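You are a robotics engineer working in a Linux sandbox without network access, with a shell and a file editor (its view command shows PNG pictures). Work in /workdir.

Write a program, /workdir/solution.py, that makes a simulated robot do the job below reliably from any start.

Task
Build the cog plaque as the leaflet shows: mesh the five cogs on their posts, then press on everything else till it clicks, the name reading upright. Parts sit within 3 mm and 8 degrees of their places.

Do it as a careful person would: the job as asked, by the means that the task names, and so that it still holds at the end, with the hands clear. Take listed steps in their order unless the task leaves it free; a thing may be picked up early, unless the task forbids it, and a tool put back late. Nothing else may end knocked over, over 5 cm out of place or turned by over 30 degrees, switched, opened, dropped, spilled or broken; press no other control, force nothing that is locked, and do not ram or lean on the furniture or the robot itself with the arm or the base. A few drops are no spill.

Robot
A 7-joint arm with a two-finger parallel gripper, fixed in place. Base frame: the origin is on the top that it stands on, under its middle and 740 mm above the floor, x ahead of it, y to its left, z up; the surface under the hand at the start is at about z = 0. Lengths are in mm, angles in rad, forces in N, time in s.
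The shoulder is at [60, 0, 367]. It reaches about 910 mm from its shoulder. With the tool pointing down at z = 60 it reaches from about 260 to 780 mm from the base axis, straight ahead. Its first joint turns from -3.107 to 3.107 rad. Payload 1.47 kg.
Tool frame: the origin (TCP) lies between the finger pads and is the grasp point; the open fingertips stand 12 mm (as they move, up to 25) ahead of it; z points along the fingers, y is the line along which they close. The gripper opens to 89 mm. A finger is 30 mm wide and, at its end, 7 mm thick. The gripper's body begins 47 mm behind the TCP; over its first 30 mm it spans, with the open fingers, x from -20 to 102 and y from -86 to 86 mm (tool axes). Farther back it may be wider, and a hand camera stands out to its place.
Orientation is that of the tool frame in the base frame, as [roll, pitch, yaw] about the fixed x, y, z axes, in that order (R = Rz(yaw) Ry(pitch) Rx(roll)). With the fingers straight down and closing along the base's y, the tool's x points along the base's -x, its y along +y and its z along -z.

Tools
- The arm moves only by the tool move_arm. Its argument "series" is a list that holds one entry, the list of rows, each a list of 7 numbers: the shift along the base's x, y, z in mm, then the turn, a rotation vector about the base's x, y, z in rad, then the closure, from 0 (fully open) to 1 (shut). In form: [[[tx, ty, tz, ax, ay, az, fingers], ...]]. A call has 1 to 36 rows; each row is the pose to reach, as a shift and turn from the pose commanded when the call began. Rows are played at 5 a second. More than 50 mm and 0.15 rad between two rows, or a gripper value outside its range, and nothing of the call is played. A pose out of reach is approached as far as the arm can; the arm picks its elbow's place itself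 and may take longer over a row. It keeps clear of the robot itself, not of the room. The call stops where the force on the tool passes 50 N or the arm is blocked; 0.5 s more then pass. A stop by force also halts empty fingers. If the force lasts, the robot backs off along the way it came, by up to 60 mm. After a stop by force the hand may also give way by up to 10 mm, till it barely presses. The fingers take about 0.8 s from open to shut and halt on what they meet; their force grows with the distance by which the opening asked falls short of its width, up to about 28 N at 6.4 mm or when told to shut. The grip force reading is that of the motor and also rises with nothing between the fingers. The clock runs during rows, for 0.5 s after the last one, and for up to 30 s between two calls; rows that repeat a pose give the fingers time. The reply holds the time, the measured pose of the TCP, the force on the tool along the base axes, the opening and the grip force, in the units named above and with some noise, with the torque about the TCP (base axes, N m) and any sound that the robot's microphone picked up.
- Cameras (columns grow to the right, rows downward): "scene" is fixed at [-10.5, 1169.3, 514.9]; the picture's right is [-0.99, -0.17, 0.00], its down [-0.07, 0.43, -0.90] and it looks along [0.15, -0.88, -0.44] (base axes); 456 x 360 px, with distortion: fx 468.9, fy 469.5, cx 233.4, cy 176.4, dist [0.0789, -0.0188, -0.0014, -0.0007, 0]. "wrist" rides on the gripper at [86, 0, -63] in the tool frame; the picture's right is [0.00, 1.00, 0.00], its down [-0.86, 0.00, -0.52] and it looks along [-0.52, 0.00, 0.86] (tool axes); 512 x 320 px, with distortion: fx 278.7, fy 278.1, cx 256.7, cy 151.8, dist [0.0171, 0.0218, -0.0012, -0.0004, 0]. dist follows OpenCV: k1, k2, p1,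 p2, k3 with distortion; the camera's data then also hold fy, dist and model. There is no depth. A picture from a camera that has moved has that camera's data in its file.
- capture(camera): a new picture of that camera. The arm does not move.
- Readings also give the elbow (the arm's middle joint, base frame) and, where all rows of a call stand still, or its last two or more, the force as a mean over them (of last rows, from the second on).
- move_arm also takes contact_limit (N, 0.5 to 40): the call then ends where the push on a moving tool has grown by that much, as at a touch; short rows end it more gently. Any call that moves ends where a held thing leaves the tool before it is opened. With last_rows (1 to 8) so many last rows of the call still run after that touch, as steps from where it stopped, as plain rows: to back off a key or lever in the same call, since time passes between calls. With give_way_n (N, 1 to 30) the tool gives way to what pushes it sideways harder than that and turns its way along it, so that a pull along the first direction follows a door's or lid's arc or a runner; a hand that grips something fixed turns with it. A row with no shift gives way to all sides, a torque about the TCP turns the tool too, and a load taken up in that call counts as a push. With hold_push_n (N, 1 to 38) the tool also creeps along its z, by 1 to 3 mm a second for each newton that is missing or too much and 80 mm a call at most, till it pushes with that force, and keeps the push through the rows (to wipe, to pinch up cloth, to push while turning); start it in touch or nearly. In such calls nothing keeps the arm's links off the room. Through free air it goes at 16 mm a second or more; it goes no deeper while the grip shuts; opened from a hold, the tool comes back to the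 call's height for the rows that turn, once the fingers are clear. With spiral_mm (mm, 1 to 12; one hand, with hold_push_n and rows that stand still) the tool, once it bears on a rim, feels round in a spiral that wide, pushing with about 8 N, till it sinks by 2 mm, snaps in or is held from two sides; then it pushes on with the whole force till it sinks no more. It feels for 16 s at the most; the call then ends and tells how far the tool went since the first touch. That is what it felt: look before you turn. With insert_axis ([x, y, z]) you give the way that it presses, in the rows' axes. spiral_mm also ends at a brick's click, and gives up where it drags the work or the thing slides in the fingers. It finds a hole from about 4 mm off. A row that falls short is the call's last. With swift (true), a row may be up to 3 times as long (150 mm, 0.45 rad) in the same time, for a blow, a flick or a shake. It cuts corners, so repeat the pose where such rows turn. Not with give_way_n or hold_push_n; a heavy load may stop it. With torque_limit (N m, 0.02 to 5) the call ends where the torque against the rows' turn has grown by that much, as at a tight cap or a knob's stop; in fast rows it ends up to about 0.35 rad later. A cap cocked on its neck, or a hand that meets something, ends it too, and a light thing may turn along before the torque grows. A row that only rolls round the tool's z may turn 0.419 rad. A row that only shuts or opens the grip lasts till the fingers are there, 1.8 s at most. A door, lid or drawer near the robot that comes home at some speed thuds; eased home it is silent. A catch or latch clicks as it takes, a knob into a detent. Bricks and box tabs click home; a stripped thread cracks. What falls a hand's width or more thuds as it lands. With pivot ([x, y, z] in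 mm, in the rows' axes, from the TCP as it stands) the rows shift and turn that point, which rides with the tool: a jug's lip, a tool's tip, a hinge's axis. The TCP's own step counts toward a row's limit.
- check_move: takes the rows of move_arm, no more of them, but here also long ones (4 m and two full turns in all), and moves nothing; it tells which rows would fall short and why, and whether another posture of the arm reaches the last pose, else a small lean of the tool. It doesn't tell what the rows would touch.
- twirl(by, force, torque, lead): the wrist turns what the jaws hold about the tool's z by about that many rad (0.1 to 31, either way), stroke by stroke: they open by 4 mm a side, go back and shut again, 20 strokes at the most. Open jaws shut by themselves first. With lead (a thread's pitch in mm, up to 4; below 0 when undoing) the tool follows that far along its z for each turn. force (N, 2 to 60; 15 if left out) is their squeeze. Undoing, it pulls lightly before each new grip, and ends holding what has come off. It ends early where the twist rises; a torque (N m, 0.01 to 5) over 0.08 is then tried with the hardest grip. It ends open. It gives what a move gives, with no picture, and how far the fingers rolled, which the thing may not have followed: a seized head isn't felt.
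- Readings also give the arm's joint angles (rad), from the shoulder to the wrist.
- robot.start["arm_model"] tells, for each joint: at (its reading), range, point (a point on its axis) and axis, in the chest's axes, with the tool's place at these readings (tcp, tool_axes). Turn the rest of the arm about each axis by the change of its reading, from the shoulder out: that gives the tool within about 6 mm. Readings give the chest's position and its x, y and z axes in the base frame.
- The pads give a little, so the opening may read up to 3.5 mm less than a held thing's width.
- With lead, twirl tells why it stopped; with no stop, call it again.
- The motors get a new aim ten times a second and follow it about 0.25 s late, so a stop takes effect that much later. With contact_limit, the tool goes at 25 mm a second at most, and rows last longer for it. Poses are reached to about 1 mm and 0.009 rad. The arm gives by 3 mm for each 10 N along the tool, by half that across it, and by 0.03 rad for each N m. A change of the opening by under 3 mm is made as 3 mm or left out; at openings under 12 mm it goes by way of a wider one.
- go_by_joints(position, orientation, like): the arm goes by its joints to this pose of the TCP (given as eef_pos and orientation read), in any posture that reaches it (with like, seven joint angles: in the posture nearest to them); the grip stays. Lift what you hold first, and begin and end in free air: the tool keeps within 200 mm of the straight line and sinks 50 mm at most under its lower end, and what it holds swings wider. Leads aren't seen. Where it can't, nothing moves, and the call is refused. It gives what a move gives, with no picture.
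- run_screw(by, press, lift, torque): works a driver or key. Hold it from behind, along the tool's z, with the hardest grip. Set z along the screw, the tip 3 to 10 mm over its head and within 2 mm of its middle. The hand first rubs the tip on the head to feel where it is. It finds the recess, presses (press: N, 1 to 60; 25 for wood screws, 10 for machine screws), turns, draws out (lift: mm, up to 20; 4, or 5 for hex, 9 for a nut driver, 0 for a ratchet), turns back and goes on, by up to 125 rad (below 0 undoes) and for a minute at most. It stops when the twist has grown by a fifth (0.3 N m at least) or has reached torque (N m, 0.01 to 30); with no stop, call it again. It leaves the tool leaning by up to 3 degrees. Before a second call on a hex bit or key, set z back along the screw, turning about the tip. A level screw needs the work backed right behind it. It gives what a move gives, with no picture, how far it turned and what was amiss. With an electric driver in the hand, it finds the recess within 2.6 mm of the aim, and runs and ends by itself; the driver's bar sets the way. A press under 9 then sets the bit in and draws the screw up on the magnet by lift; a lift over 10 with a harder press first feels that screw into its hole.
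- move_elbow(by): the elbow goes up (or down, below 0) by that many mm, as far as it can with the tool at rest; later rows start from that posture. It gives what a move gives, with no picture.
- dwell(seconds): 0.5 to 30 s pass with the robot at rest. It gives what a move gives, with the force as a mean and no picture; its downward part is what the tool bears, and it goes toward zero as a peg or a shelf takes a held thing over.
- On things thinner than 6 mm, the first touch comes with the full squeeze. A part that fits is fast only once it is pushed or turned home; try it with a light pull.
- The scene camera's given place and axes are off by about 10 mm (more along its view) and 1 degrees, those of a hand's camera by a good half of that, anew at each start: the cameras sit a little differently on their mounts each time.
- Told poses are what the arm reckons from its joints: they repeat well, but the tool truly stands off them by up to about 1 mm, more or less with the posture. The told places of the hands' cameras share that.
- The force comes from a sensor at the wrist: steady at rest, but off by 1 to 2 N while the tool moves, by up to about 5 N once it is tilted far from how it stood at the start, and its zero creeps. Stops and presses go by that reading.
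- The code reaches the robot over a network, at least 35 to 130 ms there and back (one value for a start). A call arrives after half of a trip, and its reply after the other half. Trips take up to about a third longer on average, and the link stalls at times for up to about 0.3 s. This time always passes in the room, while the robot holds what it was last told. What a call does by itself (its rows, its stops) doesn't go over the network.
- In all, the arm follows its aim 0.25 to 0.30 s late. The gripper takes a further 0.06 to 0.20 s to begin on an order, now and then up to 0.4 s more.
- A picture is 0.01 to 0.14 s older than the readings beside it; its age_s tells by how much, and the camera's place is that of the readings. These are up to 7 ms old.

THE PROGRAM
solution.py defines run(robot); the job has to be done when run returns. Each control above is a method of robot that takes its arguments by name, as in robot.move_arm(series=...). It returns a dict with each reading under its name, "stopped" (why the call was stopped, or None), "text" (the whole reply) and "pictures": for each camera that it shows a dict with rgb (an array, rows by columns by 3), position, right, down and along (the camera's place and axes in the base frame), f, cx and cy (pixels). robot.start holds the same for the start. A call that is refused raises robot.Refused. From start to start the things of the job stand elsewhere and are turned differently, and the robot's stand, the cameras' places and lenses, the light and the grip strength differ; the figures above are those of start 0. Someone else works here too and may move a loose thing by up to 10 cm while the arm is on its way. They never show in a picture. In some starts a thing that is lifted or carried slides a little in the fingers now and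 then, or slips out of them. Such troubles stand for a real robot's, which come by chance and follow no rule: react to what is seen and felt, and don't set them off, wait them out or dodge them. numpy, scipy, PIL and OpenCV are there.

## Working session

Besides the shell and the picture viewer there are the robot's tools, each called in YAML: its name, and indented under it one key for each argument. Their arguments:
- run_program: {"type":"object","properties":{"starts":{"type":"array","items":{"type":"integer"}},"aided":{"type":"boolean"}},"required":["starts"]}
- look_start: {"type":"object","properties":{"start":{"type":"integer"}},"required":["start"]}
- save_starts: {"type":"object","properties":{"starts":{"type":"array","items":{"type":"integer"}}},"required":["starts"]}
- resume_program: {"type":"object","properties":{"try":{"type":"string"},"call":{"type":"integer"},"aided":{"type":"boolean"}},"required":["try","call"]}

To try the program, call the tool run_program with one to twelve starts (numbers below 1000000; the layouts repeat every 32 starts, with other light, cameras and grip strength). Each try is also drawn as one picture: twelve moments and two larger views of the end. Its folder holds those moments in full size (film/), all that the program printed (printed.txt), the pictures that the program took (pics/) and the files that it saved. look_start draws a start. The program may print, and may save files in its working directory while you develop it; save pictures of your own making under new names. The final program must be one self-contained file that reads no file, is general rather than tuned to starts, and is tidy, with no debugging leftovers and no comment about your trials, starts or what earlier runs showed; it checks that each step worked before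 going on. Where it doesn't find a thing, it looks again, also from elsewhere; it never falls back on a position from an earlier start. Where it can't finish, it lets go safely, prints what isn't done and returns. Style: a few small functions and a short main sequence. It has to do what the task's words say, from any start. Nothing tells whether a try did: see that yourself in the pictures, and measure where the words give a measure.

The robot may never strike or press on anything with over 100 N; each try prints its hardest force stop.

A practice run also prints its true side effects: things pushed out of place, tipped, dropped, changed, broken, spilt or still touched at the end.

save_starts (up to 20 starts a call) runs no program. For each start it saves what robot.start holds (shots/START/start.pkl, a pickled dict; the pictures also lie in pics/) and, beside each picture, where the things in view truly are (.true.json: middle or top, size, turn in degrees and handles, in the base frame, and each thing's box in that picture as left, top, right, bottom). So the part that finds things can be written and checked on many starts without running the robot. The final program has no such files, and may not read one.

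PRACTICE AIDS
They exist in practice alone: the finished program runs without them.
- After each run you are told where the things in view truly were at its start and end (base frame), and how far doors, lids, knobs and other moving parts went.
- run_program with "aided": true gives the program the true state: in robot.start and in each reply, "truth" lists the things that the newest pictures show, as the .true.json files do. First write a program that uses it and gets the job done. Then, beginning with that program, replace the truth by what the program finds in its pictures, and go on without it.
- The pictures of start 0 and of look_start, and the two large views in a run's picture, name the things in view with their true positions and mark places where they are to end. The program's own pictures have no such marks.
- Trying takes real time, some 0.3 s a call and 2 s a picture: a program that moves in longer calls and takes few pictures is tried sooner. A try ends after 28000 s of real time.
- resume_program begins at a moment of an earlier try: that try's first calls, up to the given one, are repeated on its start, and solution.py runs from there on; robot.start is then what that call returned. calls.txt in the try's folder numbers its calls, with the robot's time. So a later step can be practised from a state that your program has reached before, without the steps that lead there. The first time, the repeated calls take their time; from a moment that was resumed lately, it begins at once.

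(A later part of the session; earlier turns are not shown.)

```bash
cd /workdir; cat > t2.py <<'E'
import pickle,numpy as np,cv2
for g in range(2):
    ims=[]
    for s in range(g*16,g*16+16):
        d=pickle.load(open(f'shots/{s}/start.pkl','rb'))
        im=d['pictures']['scene']['rgb'][:,:,::-1].copy()
        cv2.putText(im,str(s),(5,20),0,0.7,(0,0,255),2)
        ims.append(im)
    cv2.imwrite(f'pics/m{g}.png',np.vstack([np.hstack(ims[i*4:i*4+4]) for i in range(4)]))
E
python3 t2.py; cat > t3.py <<'E'
import json,pickle,sys,numpy as np
for s in range(32):
    T={}
    for c in('scene','wrist'):
        for t in json.load(open(f'shots/{s}/pics/000_{c}.true.json'))['things']:
            T[(t['name'],tuple(t['centre']))]=t
    print(s, ' | '.join(f"{t['name'].split()[-1][:4] if 'cog' not in t['name'] else t['name'][:4]} {t['centre'][0]:.0f},{t['centre'][1]:.0f} r{np.hypot(*t['centre'][:2]):.0f}"+(f" t{t['tilt']}" if t['tilt'] else '') for k,t in sorted(T.items())))
E
python3 t3.py
```

```text
0 bras 349,475 r589 | dial 315,114 r335 | copp 334,631 r714 | knob 342,28 r343 t89 | iron 232,640 r681 | pin 236,-136 r272 t91 | pin 288,27 r289 t91 | pin 404,-123 r422 t91 | pin 446,-165 r476 t91 | cap 85,394 r403 | cap 120,519 r533 | cap 165,297 r340 | cap 404,184 r444 | cap 430,35 r431 t81 | stee 274,560 r623 | teal 257,465 r531
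1 bras 359,467 r589 | dial 304,90 r317 | copp 357,660 r750 t11 | knob 253,42 r256 t89 | iron 183,603 r630 | plat 107,246 r268 | pin 303,-45 r306 t91 | pin 373,-129 r395 t91 | pin 419,-51 r422 t91 | cap 50,434 r437 | cap 134,409 r430 | cap 188,530 r562 | cap 292,16 r292 | cap 380,66 r386 | stee 274,593 r653 | teal 257,465 r531
2 bras 637,-354 r729 | dial 204,-281 r347 | copp 792,-388 r882 | knob 57,-220 r227 t89 | iron 757,-158 r773 | pin 51,-284 r289 t91 | pin 104,-465 r476 t91 | pin 141,-339 r367 t91 | pin 158,-293 r333 t91 | cap 122,-388 r407 | cap 343,-395 r523 | cap 458,-156 r484 | cap 500,-157 r524 | cap 561,-77 r566 | stee 819,-286 r868 t12 | teal 615,-257 r667
3 bras 525,-349 r630 | dial 156,-300 r338 | copp 619,-406 r740 | knob 25,-294 r295 t89 | iron 708,-257 r753 t14 | plat 104,-218 r242 | pin 4,-217 r217 t91 | pin 44,-385 r388 t91 | pin 82,-311 r322 t91 | cap 40,-343 r345 | cap 123,-379 r398 | cap 243,-104 r264 | cap 431,-106 r444 | cap 595,-215 r633 | stee 666,-144 r681 t18 | teal 515,-257 r576
4 bras 349,525 r630 | dial 304,140 r335 | copp 291,621 r686 | knob 345,-77 r353 t88 | iron 191,703 r728 | plat 219,125 r252 | pin 263,22 r264 t91 | pin 345,31 r346 t91 | cap 70,442 r448 | cap 122,378 r397 | cap 137,504 r522 t21 | cap 379,150 r408 | cap 393,62 r398 | plaq 279,325 r428 | stee 325,718 r788 t12 | teal 275,511 r580
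5 bras 349,575 r673 | dial 369,194 r417 | copp 264,649 r701 | knob 311,-8 r311 t75 | iron 146,748 r762 t14 | plat 119,339 r359 | pin 327,106 r344 t91 | pin 337,64 r343 t91 | pin 418,6 r418 t91 | pin 421,144 r445 t91 | cap 6,536 r536 | cap 101,431 r443 | cap 152,673 r690 | cap 391,274 r477 | stee 345,749 r825 | teal 257,565 r621
6 bras 349,475 r589 | dial 285,82 r297 | copp 349,621 r712 | knob 318,-5 r318 t89 | iron 151,636 r654 | pin 255,-22 r256 t91 | pin 275,16 r275 t91 | pin 318,-139 r347 t91 | pin 422,-52 r425 t91 | cap 90,440 r449 | cap 112,395 r411 | cap 168,495 r523 | cap 348,105 r363 | cap 361,-9 r361 | stee 263,530 r592 | teal 257,465 r531
7 bras 625,-349 r716 | dial 227,-325 r396 | copp 801,-347 r873 | knob 32,-318 r320 t101 | iron 783,-192 r806 | pin 31,-252 r254 t91 | pin 84,-422 r430 t91 | pin 122,-377 r396 t91 | pin 192,-401 r445 t91 | cap 168,-305 r348 | cap 323,-393 r509 | cap 338,-99 r352 | cap 535,-60 r538 | cap 683,-183 r707 | stee 772,-265 r816 | teal 634,-249 r681
8 bras 625,-349 r716 | dial 213,-294 r363 | copp 745,-415 r853 t11 | knob 55,-219 r226 t89 | iron 818,-220 r847 t10 | pin 4,-255 r255 t91 | pin 26,-380 r381 t91 | pin 26,-350 r351 t91 | pin 52,-419 r422 t91 | cap 177,-407 r444 | cap 430,-392 r582 | cap 533,-94 r541 | cap 602,-26 r603 | cap 650,-140 r665 t25 | stee 804,-304 r860 | teal 631,-254 r680
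9 bras 625,-349 r716 | dial 233,-314 r391 | copp 809,-177 r828 t12 | knob 197,-433 r476 t89 | iron 777,-264 r821 | pin 30,-265 r267 t91 | pin 103,-383 r397 t91 | pin 109,-213 r239 t91 | pin 182,-451 r486 t91 | cap 128,-306 r332 | cap 230,-371 r437 | cap 543,-67 r547 | cap 639,-41 r640 | cap 689,-213 r721 | stee 678,-270 r730 | teal 615,-257 r667
10 bras 625,-349 r716 | dial 258,-357 r440 | copp 800,-350 r873 | knob 166,-335 r374 t89 | iron 758,-189 r781 | plat 379,-145 r406 t11 | pin 107,-350 r366 t91 | pin 192,-406 r449 t91 | pin 196,-277 r339 t91 | cap 35,-422 r423 | cap 339,-403 r527 | cap 483,-101 r493 | cap 551,-39 r552 | cap 695,-213 r727 | stee 781,-280 r830 | teal 615,-257 r667
11 bras 349,525 r630 | dial 338,142 r367 | copp 330,712 r785 t11 | knob 431,53 r434 t89 | iron 194,713 r739 t11 | pin 210,-44 r215 t91 | pin 294,62 r300 t91 | pin 350,-53 r354 t91 | pin 388,28 r389 t91 | cap 28,436 r437 | cap 101,395 r408 | cap 171,608 r632 | cap 285,17 r286 | cap 398,239 r464 | stee 415,599 r729 t17 | teal 257,515 r576
12 bras 689,195 r716 | dial 361,-76 r369 | copp 767,258 r809 | knob 236,-181 r297 t75 | iron 683,455 r821 | plat 277,-51 r282 | pin 301,-275 r408 t91 | pin 329,-152 r362 t91 | pin 347,-194 r398 t91 | cap 386,-211 r440 | cap 446,322 r550 | cap 530,-41 r532 | cap 538,344 r639 | cap 646,310 r717 | stee 723,324 r792 | teal 610,235 r654
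13 bras 689,195 r716 | dial 411,-50 r414 | copp 851,263 r891 t11 | knob 264,-110 r286 t89 | iron 688,304 r752 | pin 300,-139 r331 t91 | pin 341,-120 r361 t91 | pin 391,-129 r412 t91 | pin 438,-184 r475 t121 | cap 358,-235 r428 t21 | cap 407,262 r484 | cap 474,334 r580 | cap 481,261 r547 | cap 483,-86 r491 | stee 752,369 r838 | teal 617,253 r667
14 bras 349,525 r630 | dial 277,143 r312 | copp 369,699 r790 | knob 430,26 r431 t89 | iron 174,713 r734 t11 | pin 267,40 r270 t91 | pin 278,-111 r299 t91 | pin 327,-53 r331 t91 | pin 347,43 r350 t91 | cap 41,432 r434 | cap 118,303 r325 | cap 136,543 r560 | cap 395,173 r431 | cap 418,-51 r421 t24 | stee 285,708 r763 t21 | teal 264,528 r590
15 bras 349,525 r630 | dial 290,113 r311 | copp 332,683 r759 | knob 330,-81 r340 t88 | iron 145,667 r683 t13 | pin 254,15 r254 t91 | pin 260,47 r264 t91 | pin 297,27 r298 t91 | pin 435,91 r444 t91 | cap 107,288 r307 | cap 108,391 r406 | cap 233,602 r646 | cap 380,95 r392 | cap 405,321 r517 | stee 402,628 r746 | teal 257,515 r576
16 bras 349,575 r673 | dial 399,301 r500 | copp 404,704 r812 | knob 270,-33 r272 t89 | iron 214,758 r788 t14 | plat 224,125 r257 | pin 298,89 r311 t91 | pin 325,138 r353 t91 | pin 379,62 r384 t91 | cap 107,407 r421 | cap 115,512 r525 | cap 151,684 r700 | cap 347,209 r405 | cap 398,124 r417 | stee 249,638 r685 | teal 257,565 r621
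17 bras 689,195 r716 | dial 348,-33 r350 | copp 841,266 r882 | knob 287,-92 r301 t89 | iron 696,433 r820 | pin 231,-84 r246 t91 | pin 330,-128 r354 t91 | pin 336,-188 r385 t91 | pin 338,-236 r412 t91 | cap 213,-162 r268 t24 | cap 366,215 r424 | cap 407,236 r470 | cap 577,10 r577 | cap 633,370 r733 | stee 766,394 r861 t11 | teal 617,253 r667
18 bras 349,475 r589 | dial 304,90 r317 | copp 361,635 r730 | knob 422,-54 r425 t100 | iron 134,597 r612 t9 | plat 219,75 r231 | pin 271,29 r273 t91 | pin 292,-39 r295 t91 | cap 37,461 r462 | cap 136,364 r389 | cap 204,535 r573 | cap 315,19 r316 | cap 362,88 r373 | plaq 279,275 r392 | stee 256,639 r688 | teal 269,454 r528
19 bras 349,525 r630 | dial 284,164 r328 | copp 413,657 r776 t11 | knob 236,-52 r242 t89 | iron 273,718 r768 t10 | plat 147,375 r403 t21 | pin 227,9 r227 t91 | pin 268,39 r271 t91 | pin 342,80 r351 t91 | cap 111,486 r499 | cap 131,545 r561 t84 | cap 201,557 r592 | cap 302,114 r323 | cap 381,63 r386 | stee 181,688 r711 | teal 257,515 r576
20 bras 349,475 r589 | dial 373,92 r384 | copp 283,652 r711 | knob 431,9 r431 t89 | iron 189,661 r687 t12 | pin 290,-101 r307 t91 | pin 298,-32 r300 t91 | pin 318,33 r320 t91 | pin 408,-70 r414 t91 | cap 134,412 r433 | cap 158,584 r605 | cap 203,556 r592 | cap 380,45 r383 | cap 403,158 r433 | stee 413,585 r716 t19 | teal 275,446 r524
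21 bras 689,195 r716 | dial 385,-45 r388 | copp 675,306 r741 | knob 354,-139 r380 t89 | iron 678,453 r815 | plat 378,239 r447 | pin 267,-114 r290 t91 | pin 355,-219 r417 t91 | cap 319,-60 r325 | cap 486,356 r602 | cap 572,391 r693 t85 | cap 610,323 r690 | cap 634,77 r639 | plaq 498,103 r509 | stee 744,354 r824 | teal 617,253 r667
22 bras 349,475 r589 | dial 304,90 r317 | copp 397,621 r737 | knob 314,-25 r315 t89 | iron 163,630 r651 | pin 239,-138 r276 t91 | pin 269,-193 r331 t91 | pin 324,30 r325 t91 | pin 432,-89 r441 t91 | cap 77,484 r490 | cap 121,369 r388 | cap 154,265 r306 | cap 370,-93 r382 | cap 395,179 r434 | stee 316,665 r736 t14 | teal 246,445 r508
23 bras 349,525 r630 | dial 320,158 r357 | copp 202,691 r720 | knob 251,20 r252 t89 | iron 352,712 r794 t12 | plat 209,85 r226 | pin 292,12 r292 t91 | pin 378,0 r378 t91 | pin 452,6 r452 t91 | cap 79,472 r479 | cap 98,243 r262 | cap 118,313 r335 | cap 286,89 r300 | cap 403,212 r455 | stee 308,639 r709 | teal 257,515 r576
24 bras 689,195 r716 | dial 392,-57 r396 | copp 767,258 r809 | knob 296,-109 r315 t89 | iron 704,324 r775 | plat 264,-62 r271 | pin 320,-52 r324 t91 | pin 353,-151 r384 t91 | pin 536,-167 r561 t91 | cap 326,-245 r408 | cap 345,-11 r345 | cap 373,177 r413 | cap 388,230 r451 | cap 633,362 r729 | stee 834,302 r887 | teal 632,254 r681
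25 bras 349,475 r589 | dial 315,60 r321 | copp 341,641 r726 | iron 180,650 r674 | plat 219,75 r231 | pin 249,-70 r259 | pin 282,-40 r285 t91 | pin 340,-22 r341 t91 | pin 407,4 r407 t91 | cap 88,490 r498 | cap 134,526 r543 | cap 152,474 r498 | cap 370,-91 r381 t1 | cap 407,189 r449 | stee 284,570 r637 | teal 262,496 r561
26 bras 349,475 r589 | dial 316,84 r327 | copp 414,563 r699 t11 | knob 321,-119 r342 t89 | iron 303,668 r734 t10 | pin 189,-70 r202 | pin 327,-47 r330 t91 | pin 405,-51 r408 t91 | pin 442,-16 r442 t91 | cap 109,251 r274 | cap 186,462 r498 | cap 194,553 r586 | cap 366,-12 r366 | cap 393,232 r456 | stee 391,671 r777 t11 | teal 257,465 r531
27 bras 349,475 r589 | dial 323,69 r330 | cog  538,305 r618 | copp 369,643 r741 | iron 253,657 r704 t14 | plat 217,95 r237 | pin 265,-25 r266 t91 | pin 388,-46 r391 t91 | pin 422,-44 r424 t91 | cap 121,406 r424 | cap 172,492 r521 | cap 223,533 r578 | cap 337,-94 r350 | cap 397,369 r542 | stee 274,560 r623 | teal 272,478 r550
28 bras 349,575 r673 | dial 347,190 r396 | cog  533,318 r621 | copp 318,661 r734 | knob 310,-26 r311 t89 | iron 187,722 r746 | plat 219,175 r280 | pin 254,83 r267 t91 | pin 407,5 r407 t91 | cap 11,554 r554 | cap 68,495 r500 | cap 125,528 r543 | cap 316,92 r329 | cap 404,277 r490 | stee 267,734 r781 | teal 256,549 r606
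29 bras 349,425 r550 | dial 344,24 r345 | copp 403,550 r682 | knob 415,-39 r417 t102 | iron 320,523 r613 | pin 259,-10 r259 t91 | pin 274,-87 r287 t91 | pin 341,-75 r349 t91 | pin 399,-143 r424 t91 | cap 135,364 r388 | cap 141,501 r520 t26 | cap 231,485 r537 | cap 332,-144 r362 | cap 394,135 r416 | stee 146,593 r611 t21 | teal 268,405 r486
30 bras 689,195 r716 | dial 385,-99 r398 | copp 793,234 r827 | knob 335,-88 r346 t89 | iron 802,350 r875 t11 | plat 296,-5 r296 | pin 190,-77 r205 | pin 346,-148 r376 t91 | cap 296,-110 r316 | cap 387,239 r455 | cap 442,215 r492 | cap 445,-92 r454 | cap 634,324 r712 | plaq 498,103 r509 | stee 699,454 r833 t14 | teal 599,244 r647
31 bras 349,525 r630 | dial 304,140 r335 | copp 399,613 r731 | knob 391,29 r392 t89 | iron 135,684 r697 t9 | pin 307,82 r318 t91 | pin 320,10 r320 t91 | pin 320,43 r323 t91 | pin 352,11 r352 t91 | cap 105,324 r341 | cap 116,480 r494 | cap 162,377 r410 | cap 351,-41 r353 t1 | cap 379,150 r408 | stee 300,720 r780 t12 | teal 257,515 r576
```

View /workdir/pics/m0.png

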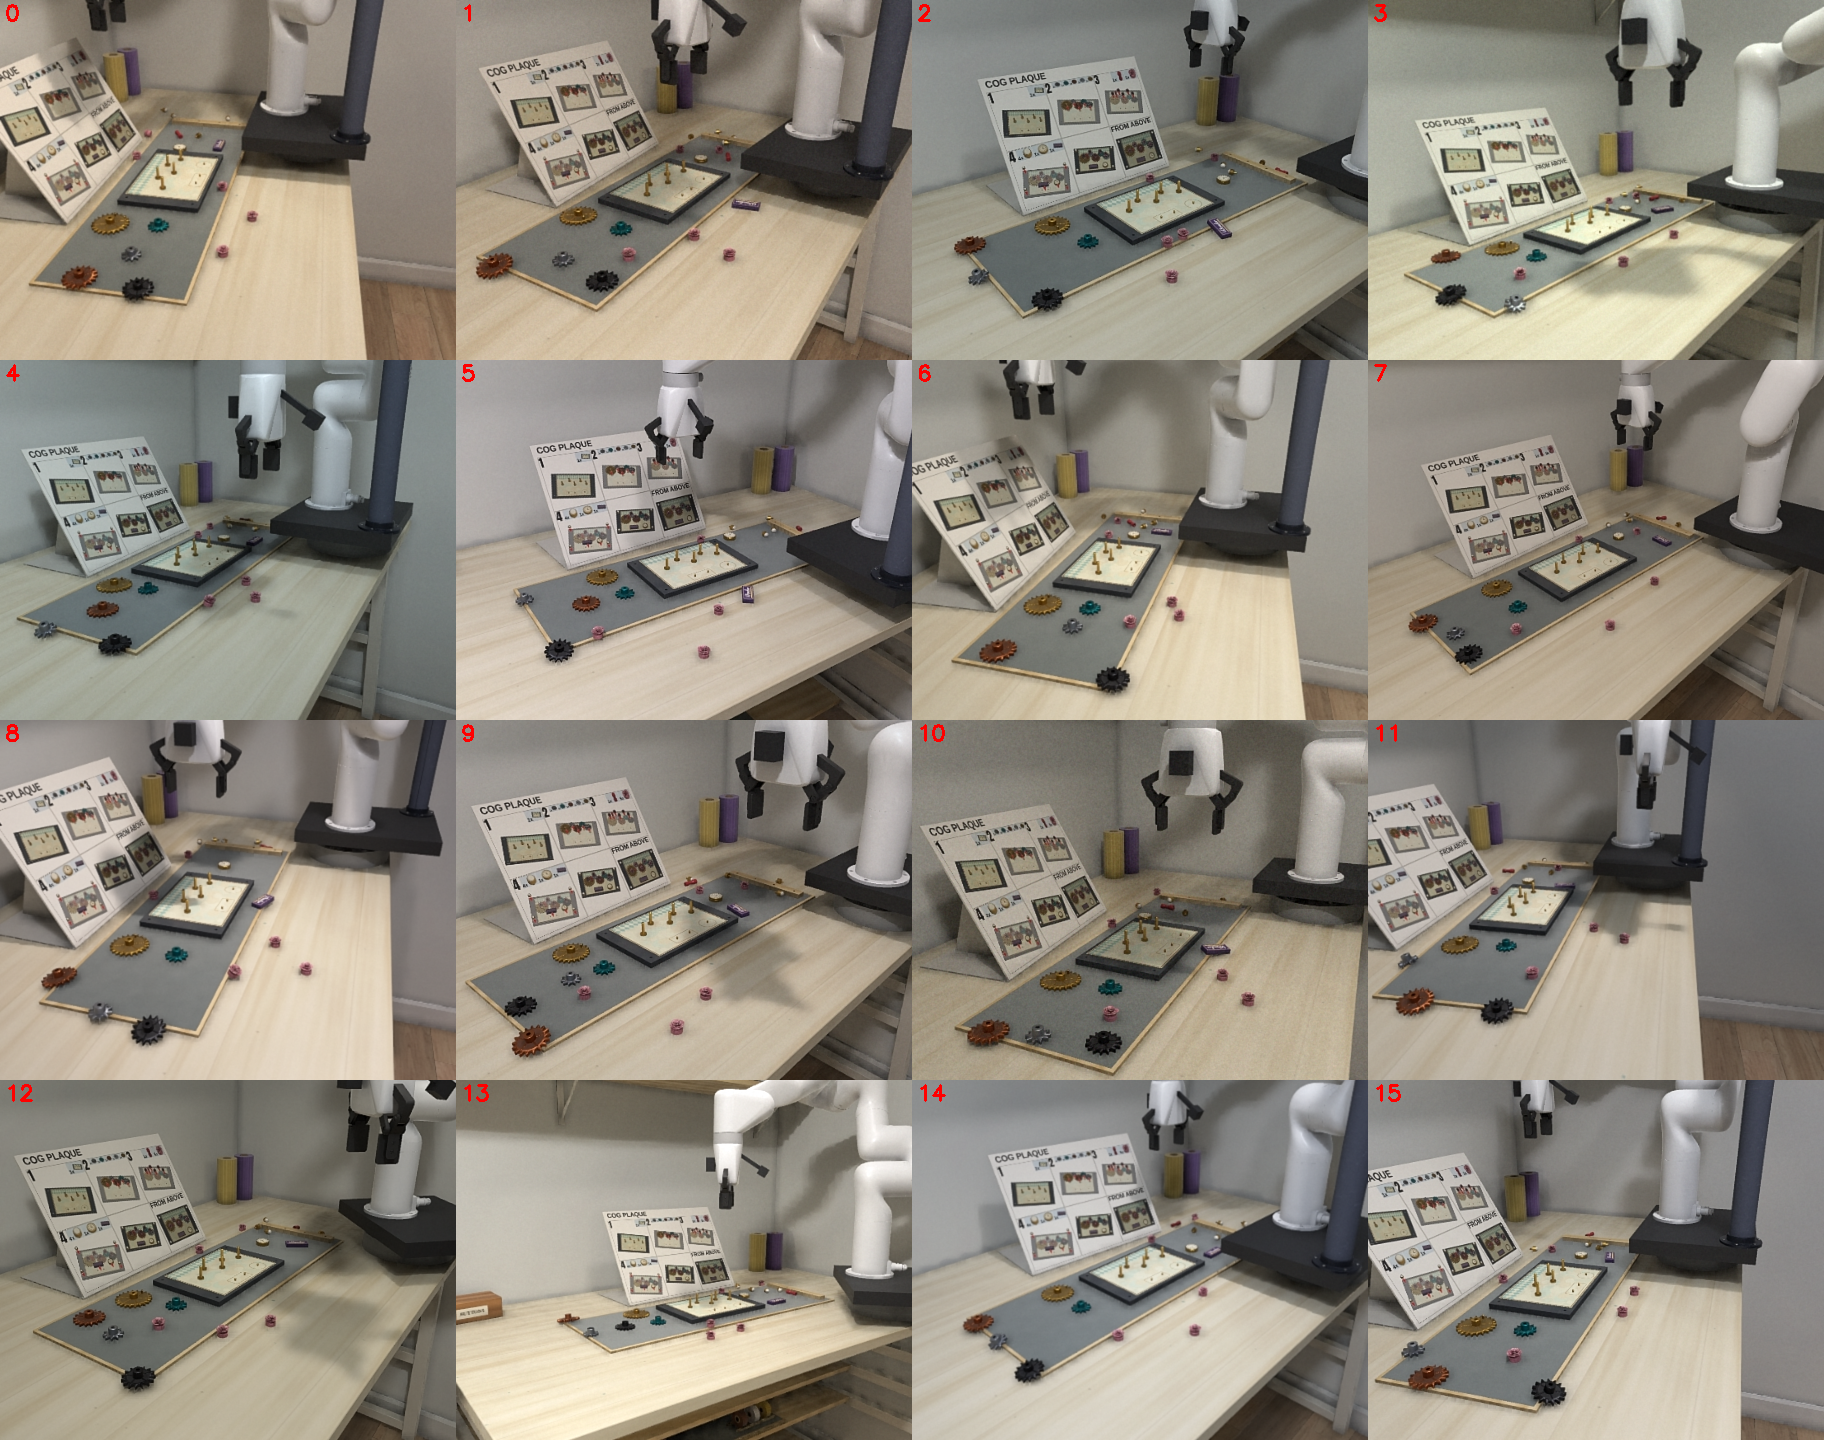

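View /workdir/pics/m1.png

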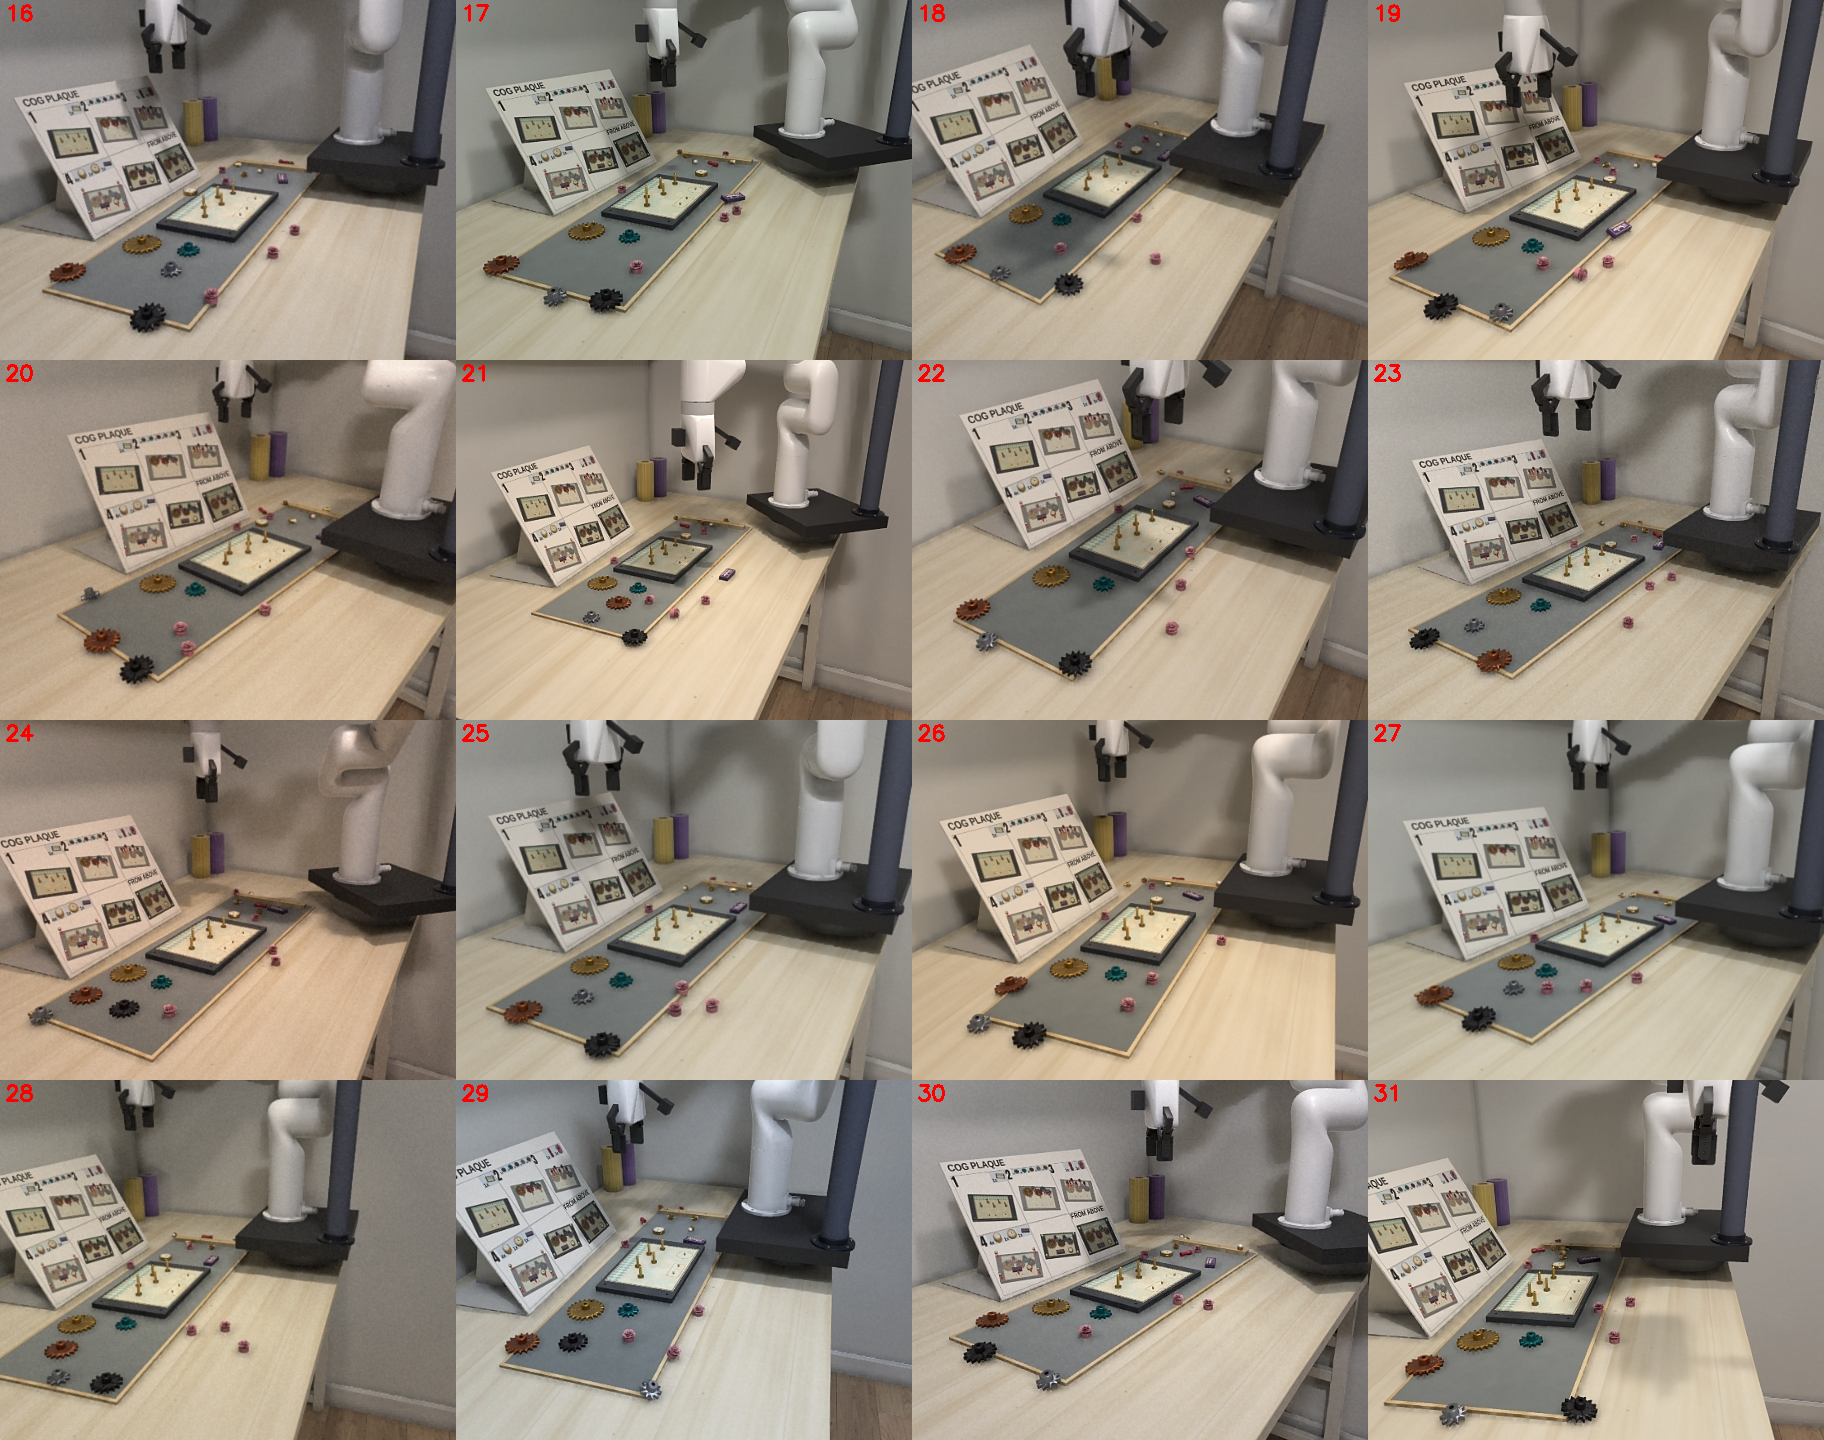

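```bash
mkdir -p /workdir/dev; cd /workdir; cat > dev/explib.py <<'E'
import numpy as np, cv2, pickle, time
from scipy.spatial.transform import Rotation as Rot
np.set_printoptions(precision=2, suppress=True, linewidth=160)
def down(yaw):
    """tool pointing down; camera looks toward heading yaw"""
    return Rot.from_euler('z',yaw).as_matrix()@np.diag([-1.,1,-1])
def tilt(R,a):
    return R@Rot.from_euler('y',a).as_matrix()
class Arm:
    def __init__(s,robot):
        s.r=robot; s.take(robot.start); s.grip=0.; s.n=0
    def take(s,rep):
        s.rep=rep; s.p=np.array(rep['eef_pos'],float); s.R=Rot.from_euler('xyz',rep['orientation']).as_matrix(); return rep
    def go(s,p,R=None,grip=None,step=45,astep=0.14,hold=0,**kw):
        p=np.array(p,float); R=s.R if R is None else R
        if grip is not None: s.grip=grip
        while True:
            d=p-s.p; w=Rot.from_matrix(R@s.R.T).as_rotvec()
            n=int(max(1,np.ceil(np.linalg.norm(d)/step),np.ceil(np.linalg.norm(w)/astep)))
            rows=[[*(d*k/n),*(w*k/n),s.grip] for k in range(1,n+1)]
            rows+= [rows[-1]]*hold
            rep=s.take(s.r.move_arm(series=[[[float(x) for x in r] for r in rows[:36]]],**kw))
            if len(rows)<=36 or rep['stopped']: return rep
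    def shot(s,name,cam='wrist'):
        rep=s.r.capture(camera=cam); s.take(rep)
        pic=rep['pictures'][cam]
        cv2.imwrite(name+'.png',pic['rgb'][:,:,::-1])
        pickle.dump(dict(rep),open(name+'.pkl','wb'))
        return pic
    def say(s,tag=''):
        r=s.rep
        print(tag,'t',r['t'],'p',s.p,'F',r['contact_force'],'T',r['ft_torque'],'gap',r['finger_gap'],r['finger_force'],'stop',r['stopped'])
CAM=np.array([86.,0,-63]); ALONG=np.array([-0.52,0,0.86]); ALONG/=np.linalg.norm(ALONG)
def view(target,R,dist):
    return np.array(target,float)-R@(CAM+ALONG*dist)
E
cat > dev/e1.py <<'E'
def run(robot):
    a=Arm(robot)
    R=down(0)
    rep=a.go([330,275,300],R); print(rep['text']); print(rep.keys(), list(rep['pictures'])); 
    a.shot('l0')
    R2=tilt(R,-0.4)
    print(R2@ALONG)
    for i,(y,z) in enumerate([(380,280),(275,280),(170,280),(170,180),(275,180),(380,180)]):
        a.go([400 if z>200 else 350,y,z],R2); a.say(); a.shot(f'l{i+1}')
    a.go([330,275,200],R); 
    R3=tilt(R,0.54); print(R3@ALONG)
    a.go(view([279,275,20],R3,260),R3); a.say(); a.shot('p0')
    a.go(view([279,275,20],R3,180),R3); a.say(); a.shot('p1')
    a.go(view([279,275,20],R,230),R); a.say(); a.shot('p2')
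    for n,t in dict(brass=[349,475,15],teal=[257,465,15],dial=[315,114,11],knob=[342,28,12],pin=[288,27,13],cap=[430,35,10],cap2=[404,184,15]).items():
        a.go([a.p[0],a.p[1],130],R)
        p=view(t,R,160)
        a.go([p[0],p[1],130],R)
        a.go(p,R); a.say(n); a.shot(n)
    a.go([a.p[0],a.p[1],130],R)
    for g in [0,.2,.4,.6,.8,.9,1]:
        a.go(a.p,grip=g); a.say(g); a.shot(f'g{int(g*100)}')
E
cat dev/explib.py dev/e1.py > solution.py
```

```text
(no output)
```

run_program:
  starts: [0]
  aided: true

```text
start 0: the program crashed; ended at 1 s after 2 calls; force stops 0; side effects: none; picture: runs/004_start0/film.png
truly, at the start (base frame, mm): brass cog middle [349.0, 475.0, 15.0], turned -90.0 degrees; steel cog middle [274.0, 560.0, 15.0], turned -67.0 degrees; copper cog middle [334.0, 631.0, 15.0], turned 71.0 degrees; teal cog middle [257.0, 465.0, 15.0], turned -21.0 degrees; iron cog middle [232.0, 640.0, 15.0], turned 32.0 degrees; pink rose cap middle [165.0, 297.0, 15.0], turned -69.0 degrees; pink rose cap middle [404.0, 184.0, 15.0], turned 96.0 degrees; pink rose cap middle [120.0, 519.0, 9.0], turned -38.0 degrees; pink rose cap middle [430.0, 35.0, 10.0], turned -68.0 degrees; pink rose cap middle [85.0, 394.0, 9.0], turned 113.0 degrees; pearl pin middle [236.0, -136.0, 7.0], turned 9.0 degrees; pearl pin middle [288.0, 27.0, 13.0], turned -113.0 degrees; pearl pin middle [446.0, -165.0, 8.0], turned 96.0 degrees; pearl pin middle [404.0, -123.0, 7.0], turned -142.0 degrees; crank knob middle [342.0, 28.0, 12.0], turned -56.0 degrees; clock dial middle [315.0, 114.0, 11.0], turned 0.0 degrees
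truly, at the end (base frame, mm): brass cog middle [349.0, 475.0, 15.0], turned -90.0 degrees; steel cog middle [274.0, 560.0, 15.0], turned -67.0 degrees; copper cog middle [334.0, 631.0, 15.0], turned 71.0 degrees; teal cog middle [257.0, 465.0, 15.0], turned -21.0 degrees; iron cog middle [232.0, 640.0, 15.0], turned 32.0 degrees; pink rose cap middle [165.0, 297.0, 15.0], turned -69.0 degrees; pink rose cap middle [404.0, 184.0, 15.0], turned 96.0 degrees; pink rose cap middle [120.0, 519.0, 9.0], turned -38.0 degrees; pink rose cap middle [430.0, 35.0, 10.0], turned -68.0 degrees; pink rose cap middle [85.0, 394.0, 9.0], turned 113.0 degrees; pearl pin middle [236.0, -136.0, 7.0], turned 9.0 degrees; pearl pin middle [288.0, 27.0, 13.0], turned -113.0 degrees; pearl pin middle [446.0, -165.0, 8.0], turned 96.0 degrees; pearl pin middle [404.0, -123.0, 7.0], turned -142.0 degrees; crank knob middle [342.0, 28.0, 12.0], turned -56.0 degrees; clock dial middle [315.0, 114.0, 11.0], turned 0.0 degrees
t: 1.2
eef_pos: [329.5, 274.5, 300.3]
orientation: [-3.14, 0.004, -3.14]
contact_force: [-0.1, 0.2, 0.5]
ft_torque: [-0.02, -0.02, 0.01]
finger_gap: 88.7
finger_force: 0.0
joint angles: [0.799, -0.253, -0.003, 2.386, -0.005, 1.009, -2.344]
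elbow: [45.1, -16.3, 663.9]
joints allow a turn about the tool's z of: [5.585, -0.698]
chest position: [0.1, -0.1, 367.1]
chest axes: [[1.0, 0.0, 0.0], [0.0, 1.0, 0.0], [0.0, 0.0, 1.0]]
dict_keys(['stopped', 'text', 't', 'eef_pos', 'orientation', 'contact_force', 'ft_torque', 'finger_gap', 'finger_force', 'joint angles', 'elbow', "joints allow a turn about the tool's z of", 'chest position', 'chest axes', 'truth', 'pictures']) []
Traceback (most recent call last):
  File "solution.py", line 40, in run
    a.shot('l0')
    ~~~~~~^^^^^^
  File "solution.py", line 25, in shot
    rep=s.r.capture(camera=cam); s.take(rep)
                                 ~~~~~~^^^^^
  File "solution.py", line 13, in take
    s.rep=rep; s.p=np.array(rep['eef_pos'],float); s.R=Rot.from_euler('xyz',rep['orientation']).as_matrix(); return rep
                            ~~~^^^^^^^^^^^
KeyError: 'eef_pos'
```

```bash
cd /workdir; sed -i "s/rep=s.r.capture(camera=cam); s.take(rep)/rep=s.r.capture(camera=cam); rep={**s.rep,**rep}/" dev/explib.py; sed -i "s/^    a.shot('l0')/    print({k:v for k,v in robot.capture(camera='wrist').items() if k not in ('pictures','truth')}); a.shot('l0')/" dev/e1.py;  cat dev/explib.py dev/e1.py > solution.py
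```

```text
(no output)
```

run_program:
  starts: [0]
  aided: true

```text
start 0: the program ran to its end; ended at 55 s after 65 calls; force stops 0; side effects: none; picture: runs/005_start0/film.png
truly, at the start (base frame, mm): brass cog middle [349.0, 475.0, 15.0], turned -90.0 degrees; steel cog middle [274.0, 560.0, 15.0], turned -67.0 degrees; copper cog middle [334.0, 631.0, 15.0], turned 71.0 degrees; teal cog middle [257.0, 465.0, 15.0], turned -21.0 degrees; iron cog middle [232.0, 640.0, 15.0], turned 32.0 degrees; pink rose cap middle [165.0, 297.0, 15.0], turned -69.0 degrees; pink rose cap middle [404.0, 184.0, 15.0], turned 96.0 degrees; pink rose cap middle [120.0, 519.0, 9.0], turned -38.0 degrees; pink rose cap middle [430.0, 35.0, 10.0], turned -68.0 degrees; pink rose cap middle [85.0, 394.0, 9.0], turned 113.0 degrees; pearl pin middle [236.0, -136.0, 7.0], turned 9.0 degrees; pearl pin middle [288.0, 27.0, 13.0], turned -113.0 degrees; pearl pin middle [446.0, -165.0, 8.0], turned 96.0 degrees; pearl pin middle [404.0, -123.0, 7.0], turned -142.0 degrees; crank knob middle [342.0, 28.0, 12.0], turned -56.0 degrees; clock dial middle [315.0, 114.0, 11.0], turned 0.0 degrees
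truly, at the end (base frame, mm): brass cog middle [349.0, 475.0, 15.0], turned -90.0 degrees; steel cog middle [274.0, 560.0, 15.0], turned -67.0 degrees; copper cog middle [334.0, 631.0, 15.0], turned 71.0 degrees; teal cog middle [257.0, 465.0, 15.0], turned -21.0 degrees; iron cog middle [232.0, 640.0, 15.0], turned 32.0 degrees; pink rose cap middle [165.0, 297.0, 15.0], turned -69.0 degrees; pink rose cap middle [404.0, 184.0, 15.0], turned 96.0 degrees; pink rose cap middle [120.0, 519.0, 9.0], turned -38.0 degrees; pink rose cap middle [430.0, 35.0, 10.0], turned -68.0 degrees; pink rose cap middle [85.0, 394.0, 9.0], turned 113.0 degrees; pearl pin middle [236.0, -136.0, 7.0], turned 9.0 degrees; pearl pin middle [288.0, 27.0, 13.0], turned -113.0 degrees; pearl pin middle [446.0, -165.0, 8.0], turned 96.0 degrees; pearl pin middle [404.0, -123.0, 7.0], turned -142.0 degrees; crank knob middle [342.0, 28.0, 12.0], turned -56.0 degrees; clock dial middle [315.0, 114.0, 11.0], turned 0.0 degrees
 1.0]]
dict_keys(['stopped', 'text', 't', 'eef_pos', 'orientation', 'contact_force', 'ft_torque', 'finger_gap', 'finger_force', 'joint angles', 'elbow', "joints allow a turn about the tool's z of", 'chest position', 'chest axes', 'truth', 'pictures']) []
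{'stopped': None, 'text': 'taken', 'taken': ''}
[ 0.81  0.   -0.59]
 t 2.8 p [400.8 381.  280.5] F [-0.1, -0.1, 0.6] T [0.04, 0.01, 0.01] gap 88.7 0.0 stop None
 t 4.3 p [399.1 273.8 278.8] F [0.0, -0.7, 0.2] T [0.08, -0.02, 0.03] gap 88.7 0.0 stop None
 t 5.8 p [400.1 170.5 279.9] F [0.2, 0.0, 0.2] T [0.0, 0.04, -0.01] gap 88.7 0.1 stop None
 t 7.4 p [351.1 170.1 180.6] F [0.0, -0.1, 0.7] T [0.01, 0.02, 0.0] gap 88.7 0.1 stop None
 t 9.6 p [350.4 274.3 179.6] F [0.0, -0.2, 0.3] T [0.03, 0.01, 0.02] gap 88.7 0.0 stop None
 t 11.0 p [349.2 380.7 179.9] F [-0.3, -0.1, 0.3] T [0.01, -0.04, 0.01] gap 88.7 0.0 stop None
[ 0.  0. -1.]
 t 14.7 p [319.9 275.9 181.9] F [1.0, -0.4, -0.5] T [0.05, 0.17, -0.03] gap 88.7 0.1 stop None
 t 16.0 p [319.6 274.4 101. ] F [0.5, 0.0, 0.0] T [0.0, 0.06, 0.01] gap 88.7 0.1 stop None
 t 17.6 p [246.2 274.5 154.2] F [0.2, -0.3, 0.5] T [0.05, 0.03, 0.01] gap 88.7 0.1 stop None
brass t 21.7 p [352.  475.3  89.5] F [0.1, 0.1, 0.1] T [-0.01, 0.01, 0.0] gap 88.7 0.2 stop None
teal t 25.1 p [260.9 465.7  88.8] F [0.3, -0.4, 0.2] T [0.06, 0.06, 0.0] gap 88.7 0.1 stop None
dial t 29.6 p [318.8 114.6  84.2] F [0.1, -0.1, 0.2] T [0.01, 0.02, 0.0] gap 88.7 0.1 stop None
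knob t 33.1 p [345.2  28.5  85.7] F [0.4, -0.1, 0.1] T [0.01, 0.06, 0.01] gap 88.7 0.1 stop None
pin t 36.2 p [290.5  27.1  87.2] F [0.2, 0.1, 0.2] T [-0.03, 0.04, 0.01] gap 88.7 0.2 stop None
cap t 39.9 p [433.4  34.5  83.8] F [-0.2, 0.4, 0.2] T [-0.07, -0.05, 0.01] gap 88.7 0.0 stop None
cap2 t 45.3 p [406.9 184.1  89. ] F [0.3, 0.3, -0.1] T [-0.05, 0.05, 0.0] gap 88.7 0.0 stop None
0 t 47.1 p [406.5 184.2 130.1] F [0.0, -0.1, 0.5] T [0.0, 0.0, 0.0] gap 88.7 0.2 stop None
0.2 t 48.5 p [406.5 184.1 130.1] F [0.1, 0.0, 0.5] T [0.0, 0.02, 0.0] gap 70.7 0.1 stop None
0.4 t 50.0 p [406.5 184.1 130. ] F [0.1, 0.0, 0.5] T [0.0, 0.01, 0.0] gap 52.7 0.0 stop None
0.6 t 51.4 p [406.5 184.1 130. ] F [0.0, 0.0, 0.4] T [-0.01, -0.01, 0.0] gap 36.0 0.1 stop None
0.8 t 52.6 p [406.5 184.1 129.9] F [0.0, 0.0, 0.5] T [0.0, -0.01, 0.0] gap 18.0 0.1 stop None
0.9 t 53.8 p [406.5 184.1 129.9] F [0.0, 0.0, 0.4] T [-0.01, 0.0, 0.0] gap 8.1 0.1 stop None
1 t 55.0 p [406.6 184.2 129.7] F [0.0, 0.0, 0.4] T [0.0, -0.01, 0.0] gap 0.0 22.5 stop None
```

```bash
cd /workdir; ls runs/005_start0 | tr '\n' ' '; cat > dev/mont.py <<'E'
import sys,cv2,numpy as np
# usage: mont.py out cols scale [crop x0,y0,x1,y1|-] files...
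out,cols,sc,crop=sys.argv[1],int(sys.argv[2]),float(sys.argv[3]),sys.argv[4]
ims=[]
for f in sys.argv[5:]:
    im=cv2.imread(f)
    if crop!='-':
        x0,y0,x1,y1=map(int,crop.split(',')); im=im[y0:y1,x0:x1]
    im=cv2.resize(im,None,fx=sc,fy=sc,interpolation=cv2.INTER_CUBIC if sc>=1 else cv2.INTER_AREA)
    cv2.putText(im,f.split('/')[-1][:-4][:24],(3,12),0,0.4,(0,255,255),1)
    ims.append(im)
h=max(i.shape[0] for i in ims); w=max(i.shape[1] for i in ims)
ims=[cv2.copyMakeBorder(i,0,h-i.shape[0],0,w-i.shape[1],0) for i in ims]
while len(ims)%cols: ims.append(np.zeros_like(ims[0]))
cv2.imwrite(out,np.vstack([np.hstack(ims[i:i+cols]) for i in range(0,len(ims),cols)]))
E
cd runs/005_start0; python3 ../../dev/mont.py ../../pics/a.png 2 1.5 - l1.png l2.png l3.png l4.png l5.png l6.png
```

```text
brass.pkl brass.png calls.txt cap.pkl cap.png cap2.pkl cap2.png dial.pkl dial.png film film.png g0.pkl g0.png g100.pkl g100.png g20.pkl g20.png g40.pkl g40.png g60.pkl g60.png g80.pkl g80.png g90.pkl g90.png knob.pkl knob.png l0.pkl l0.png l1.pkl l1.png l2.pkl l2.png l3.pkl l3.png l4.pkl l4.png l5.pkl l5.png l6.pkl l6.png p0.pkl p0.png p1.pkl p1.png p2.pkl p2.png pics pin.pkl pin.png printed.txt solution.py teal.pkl teal.png 
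```

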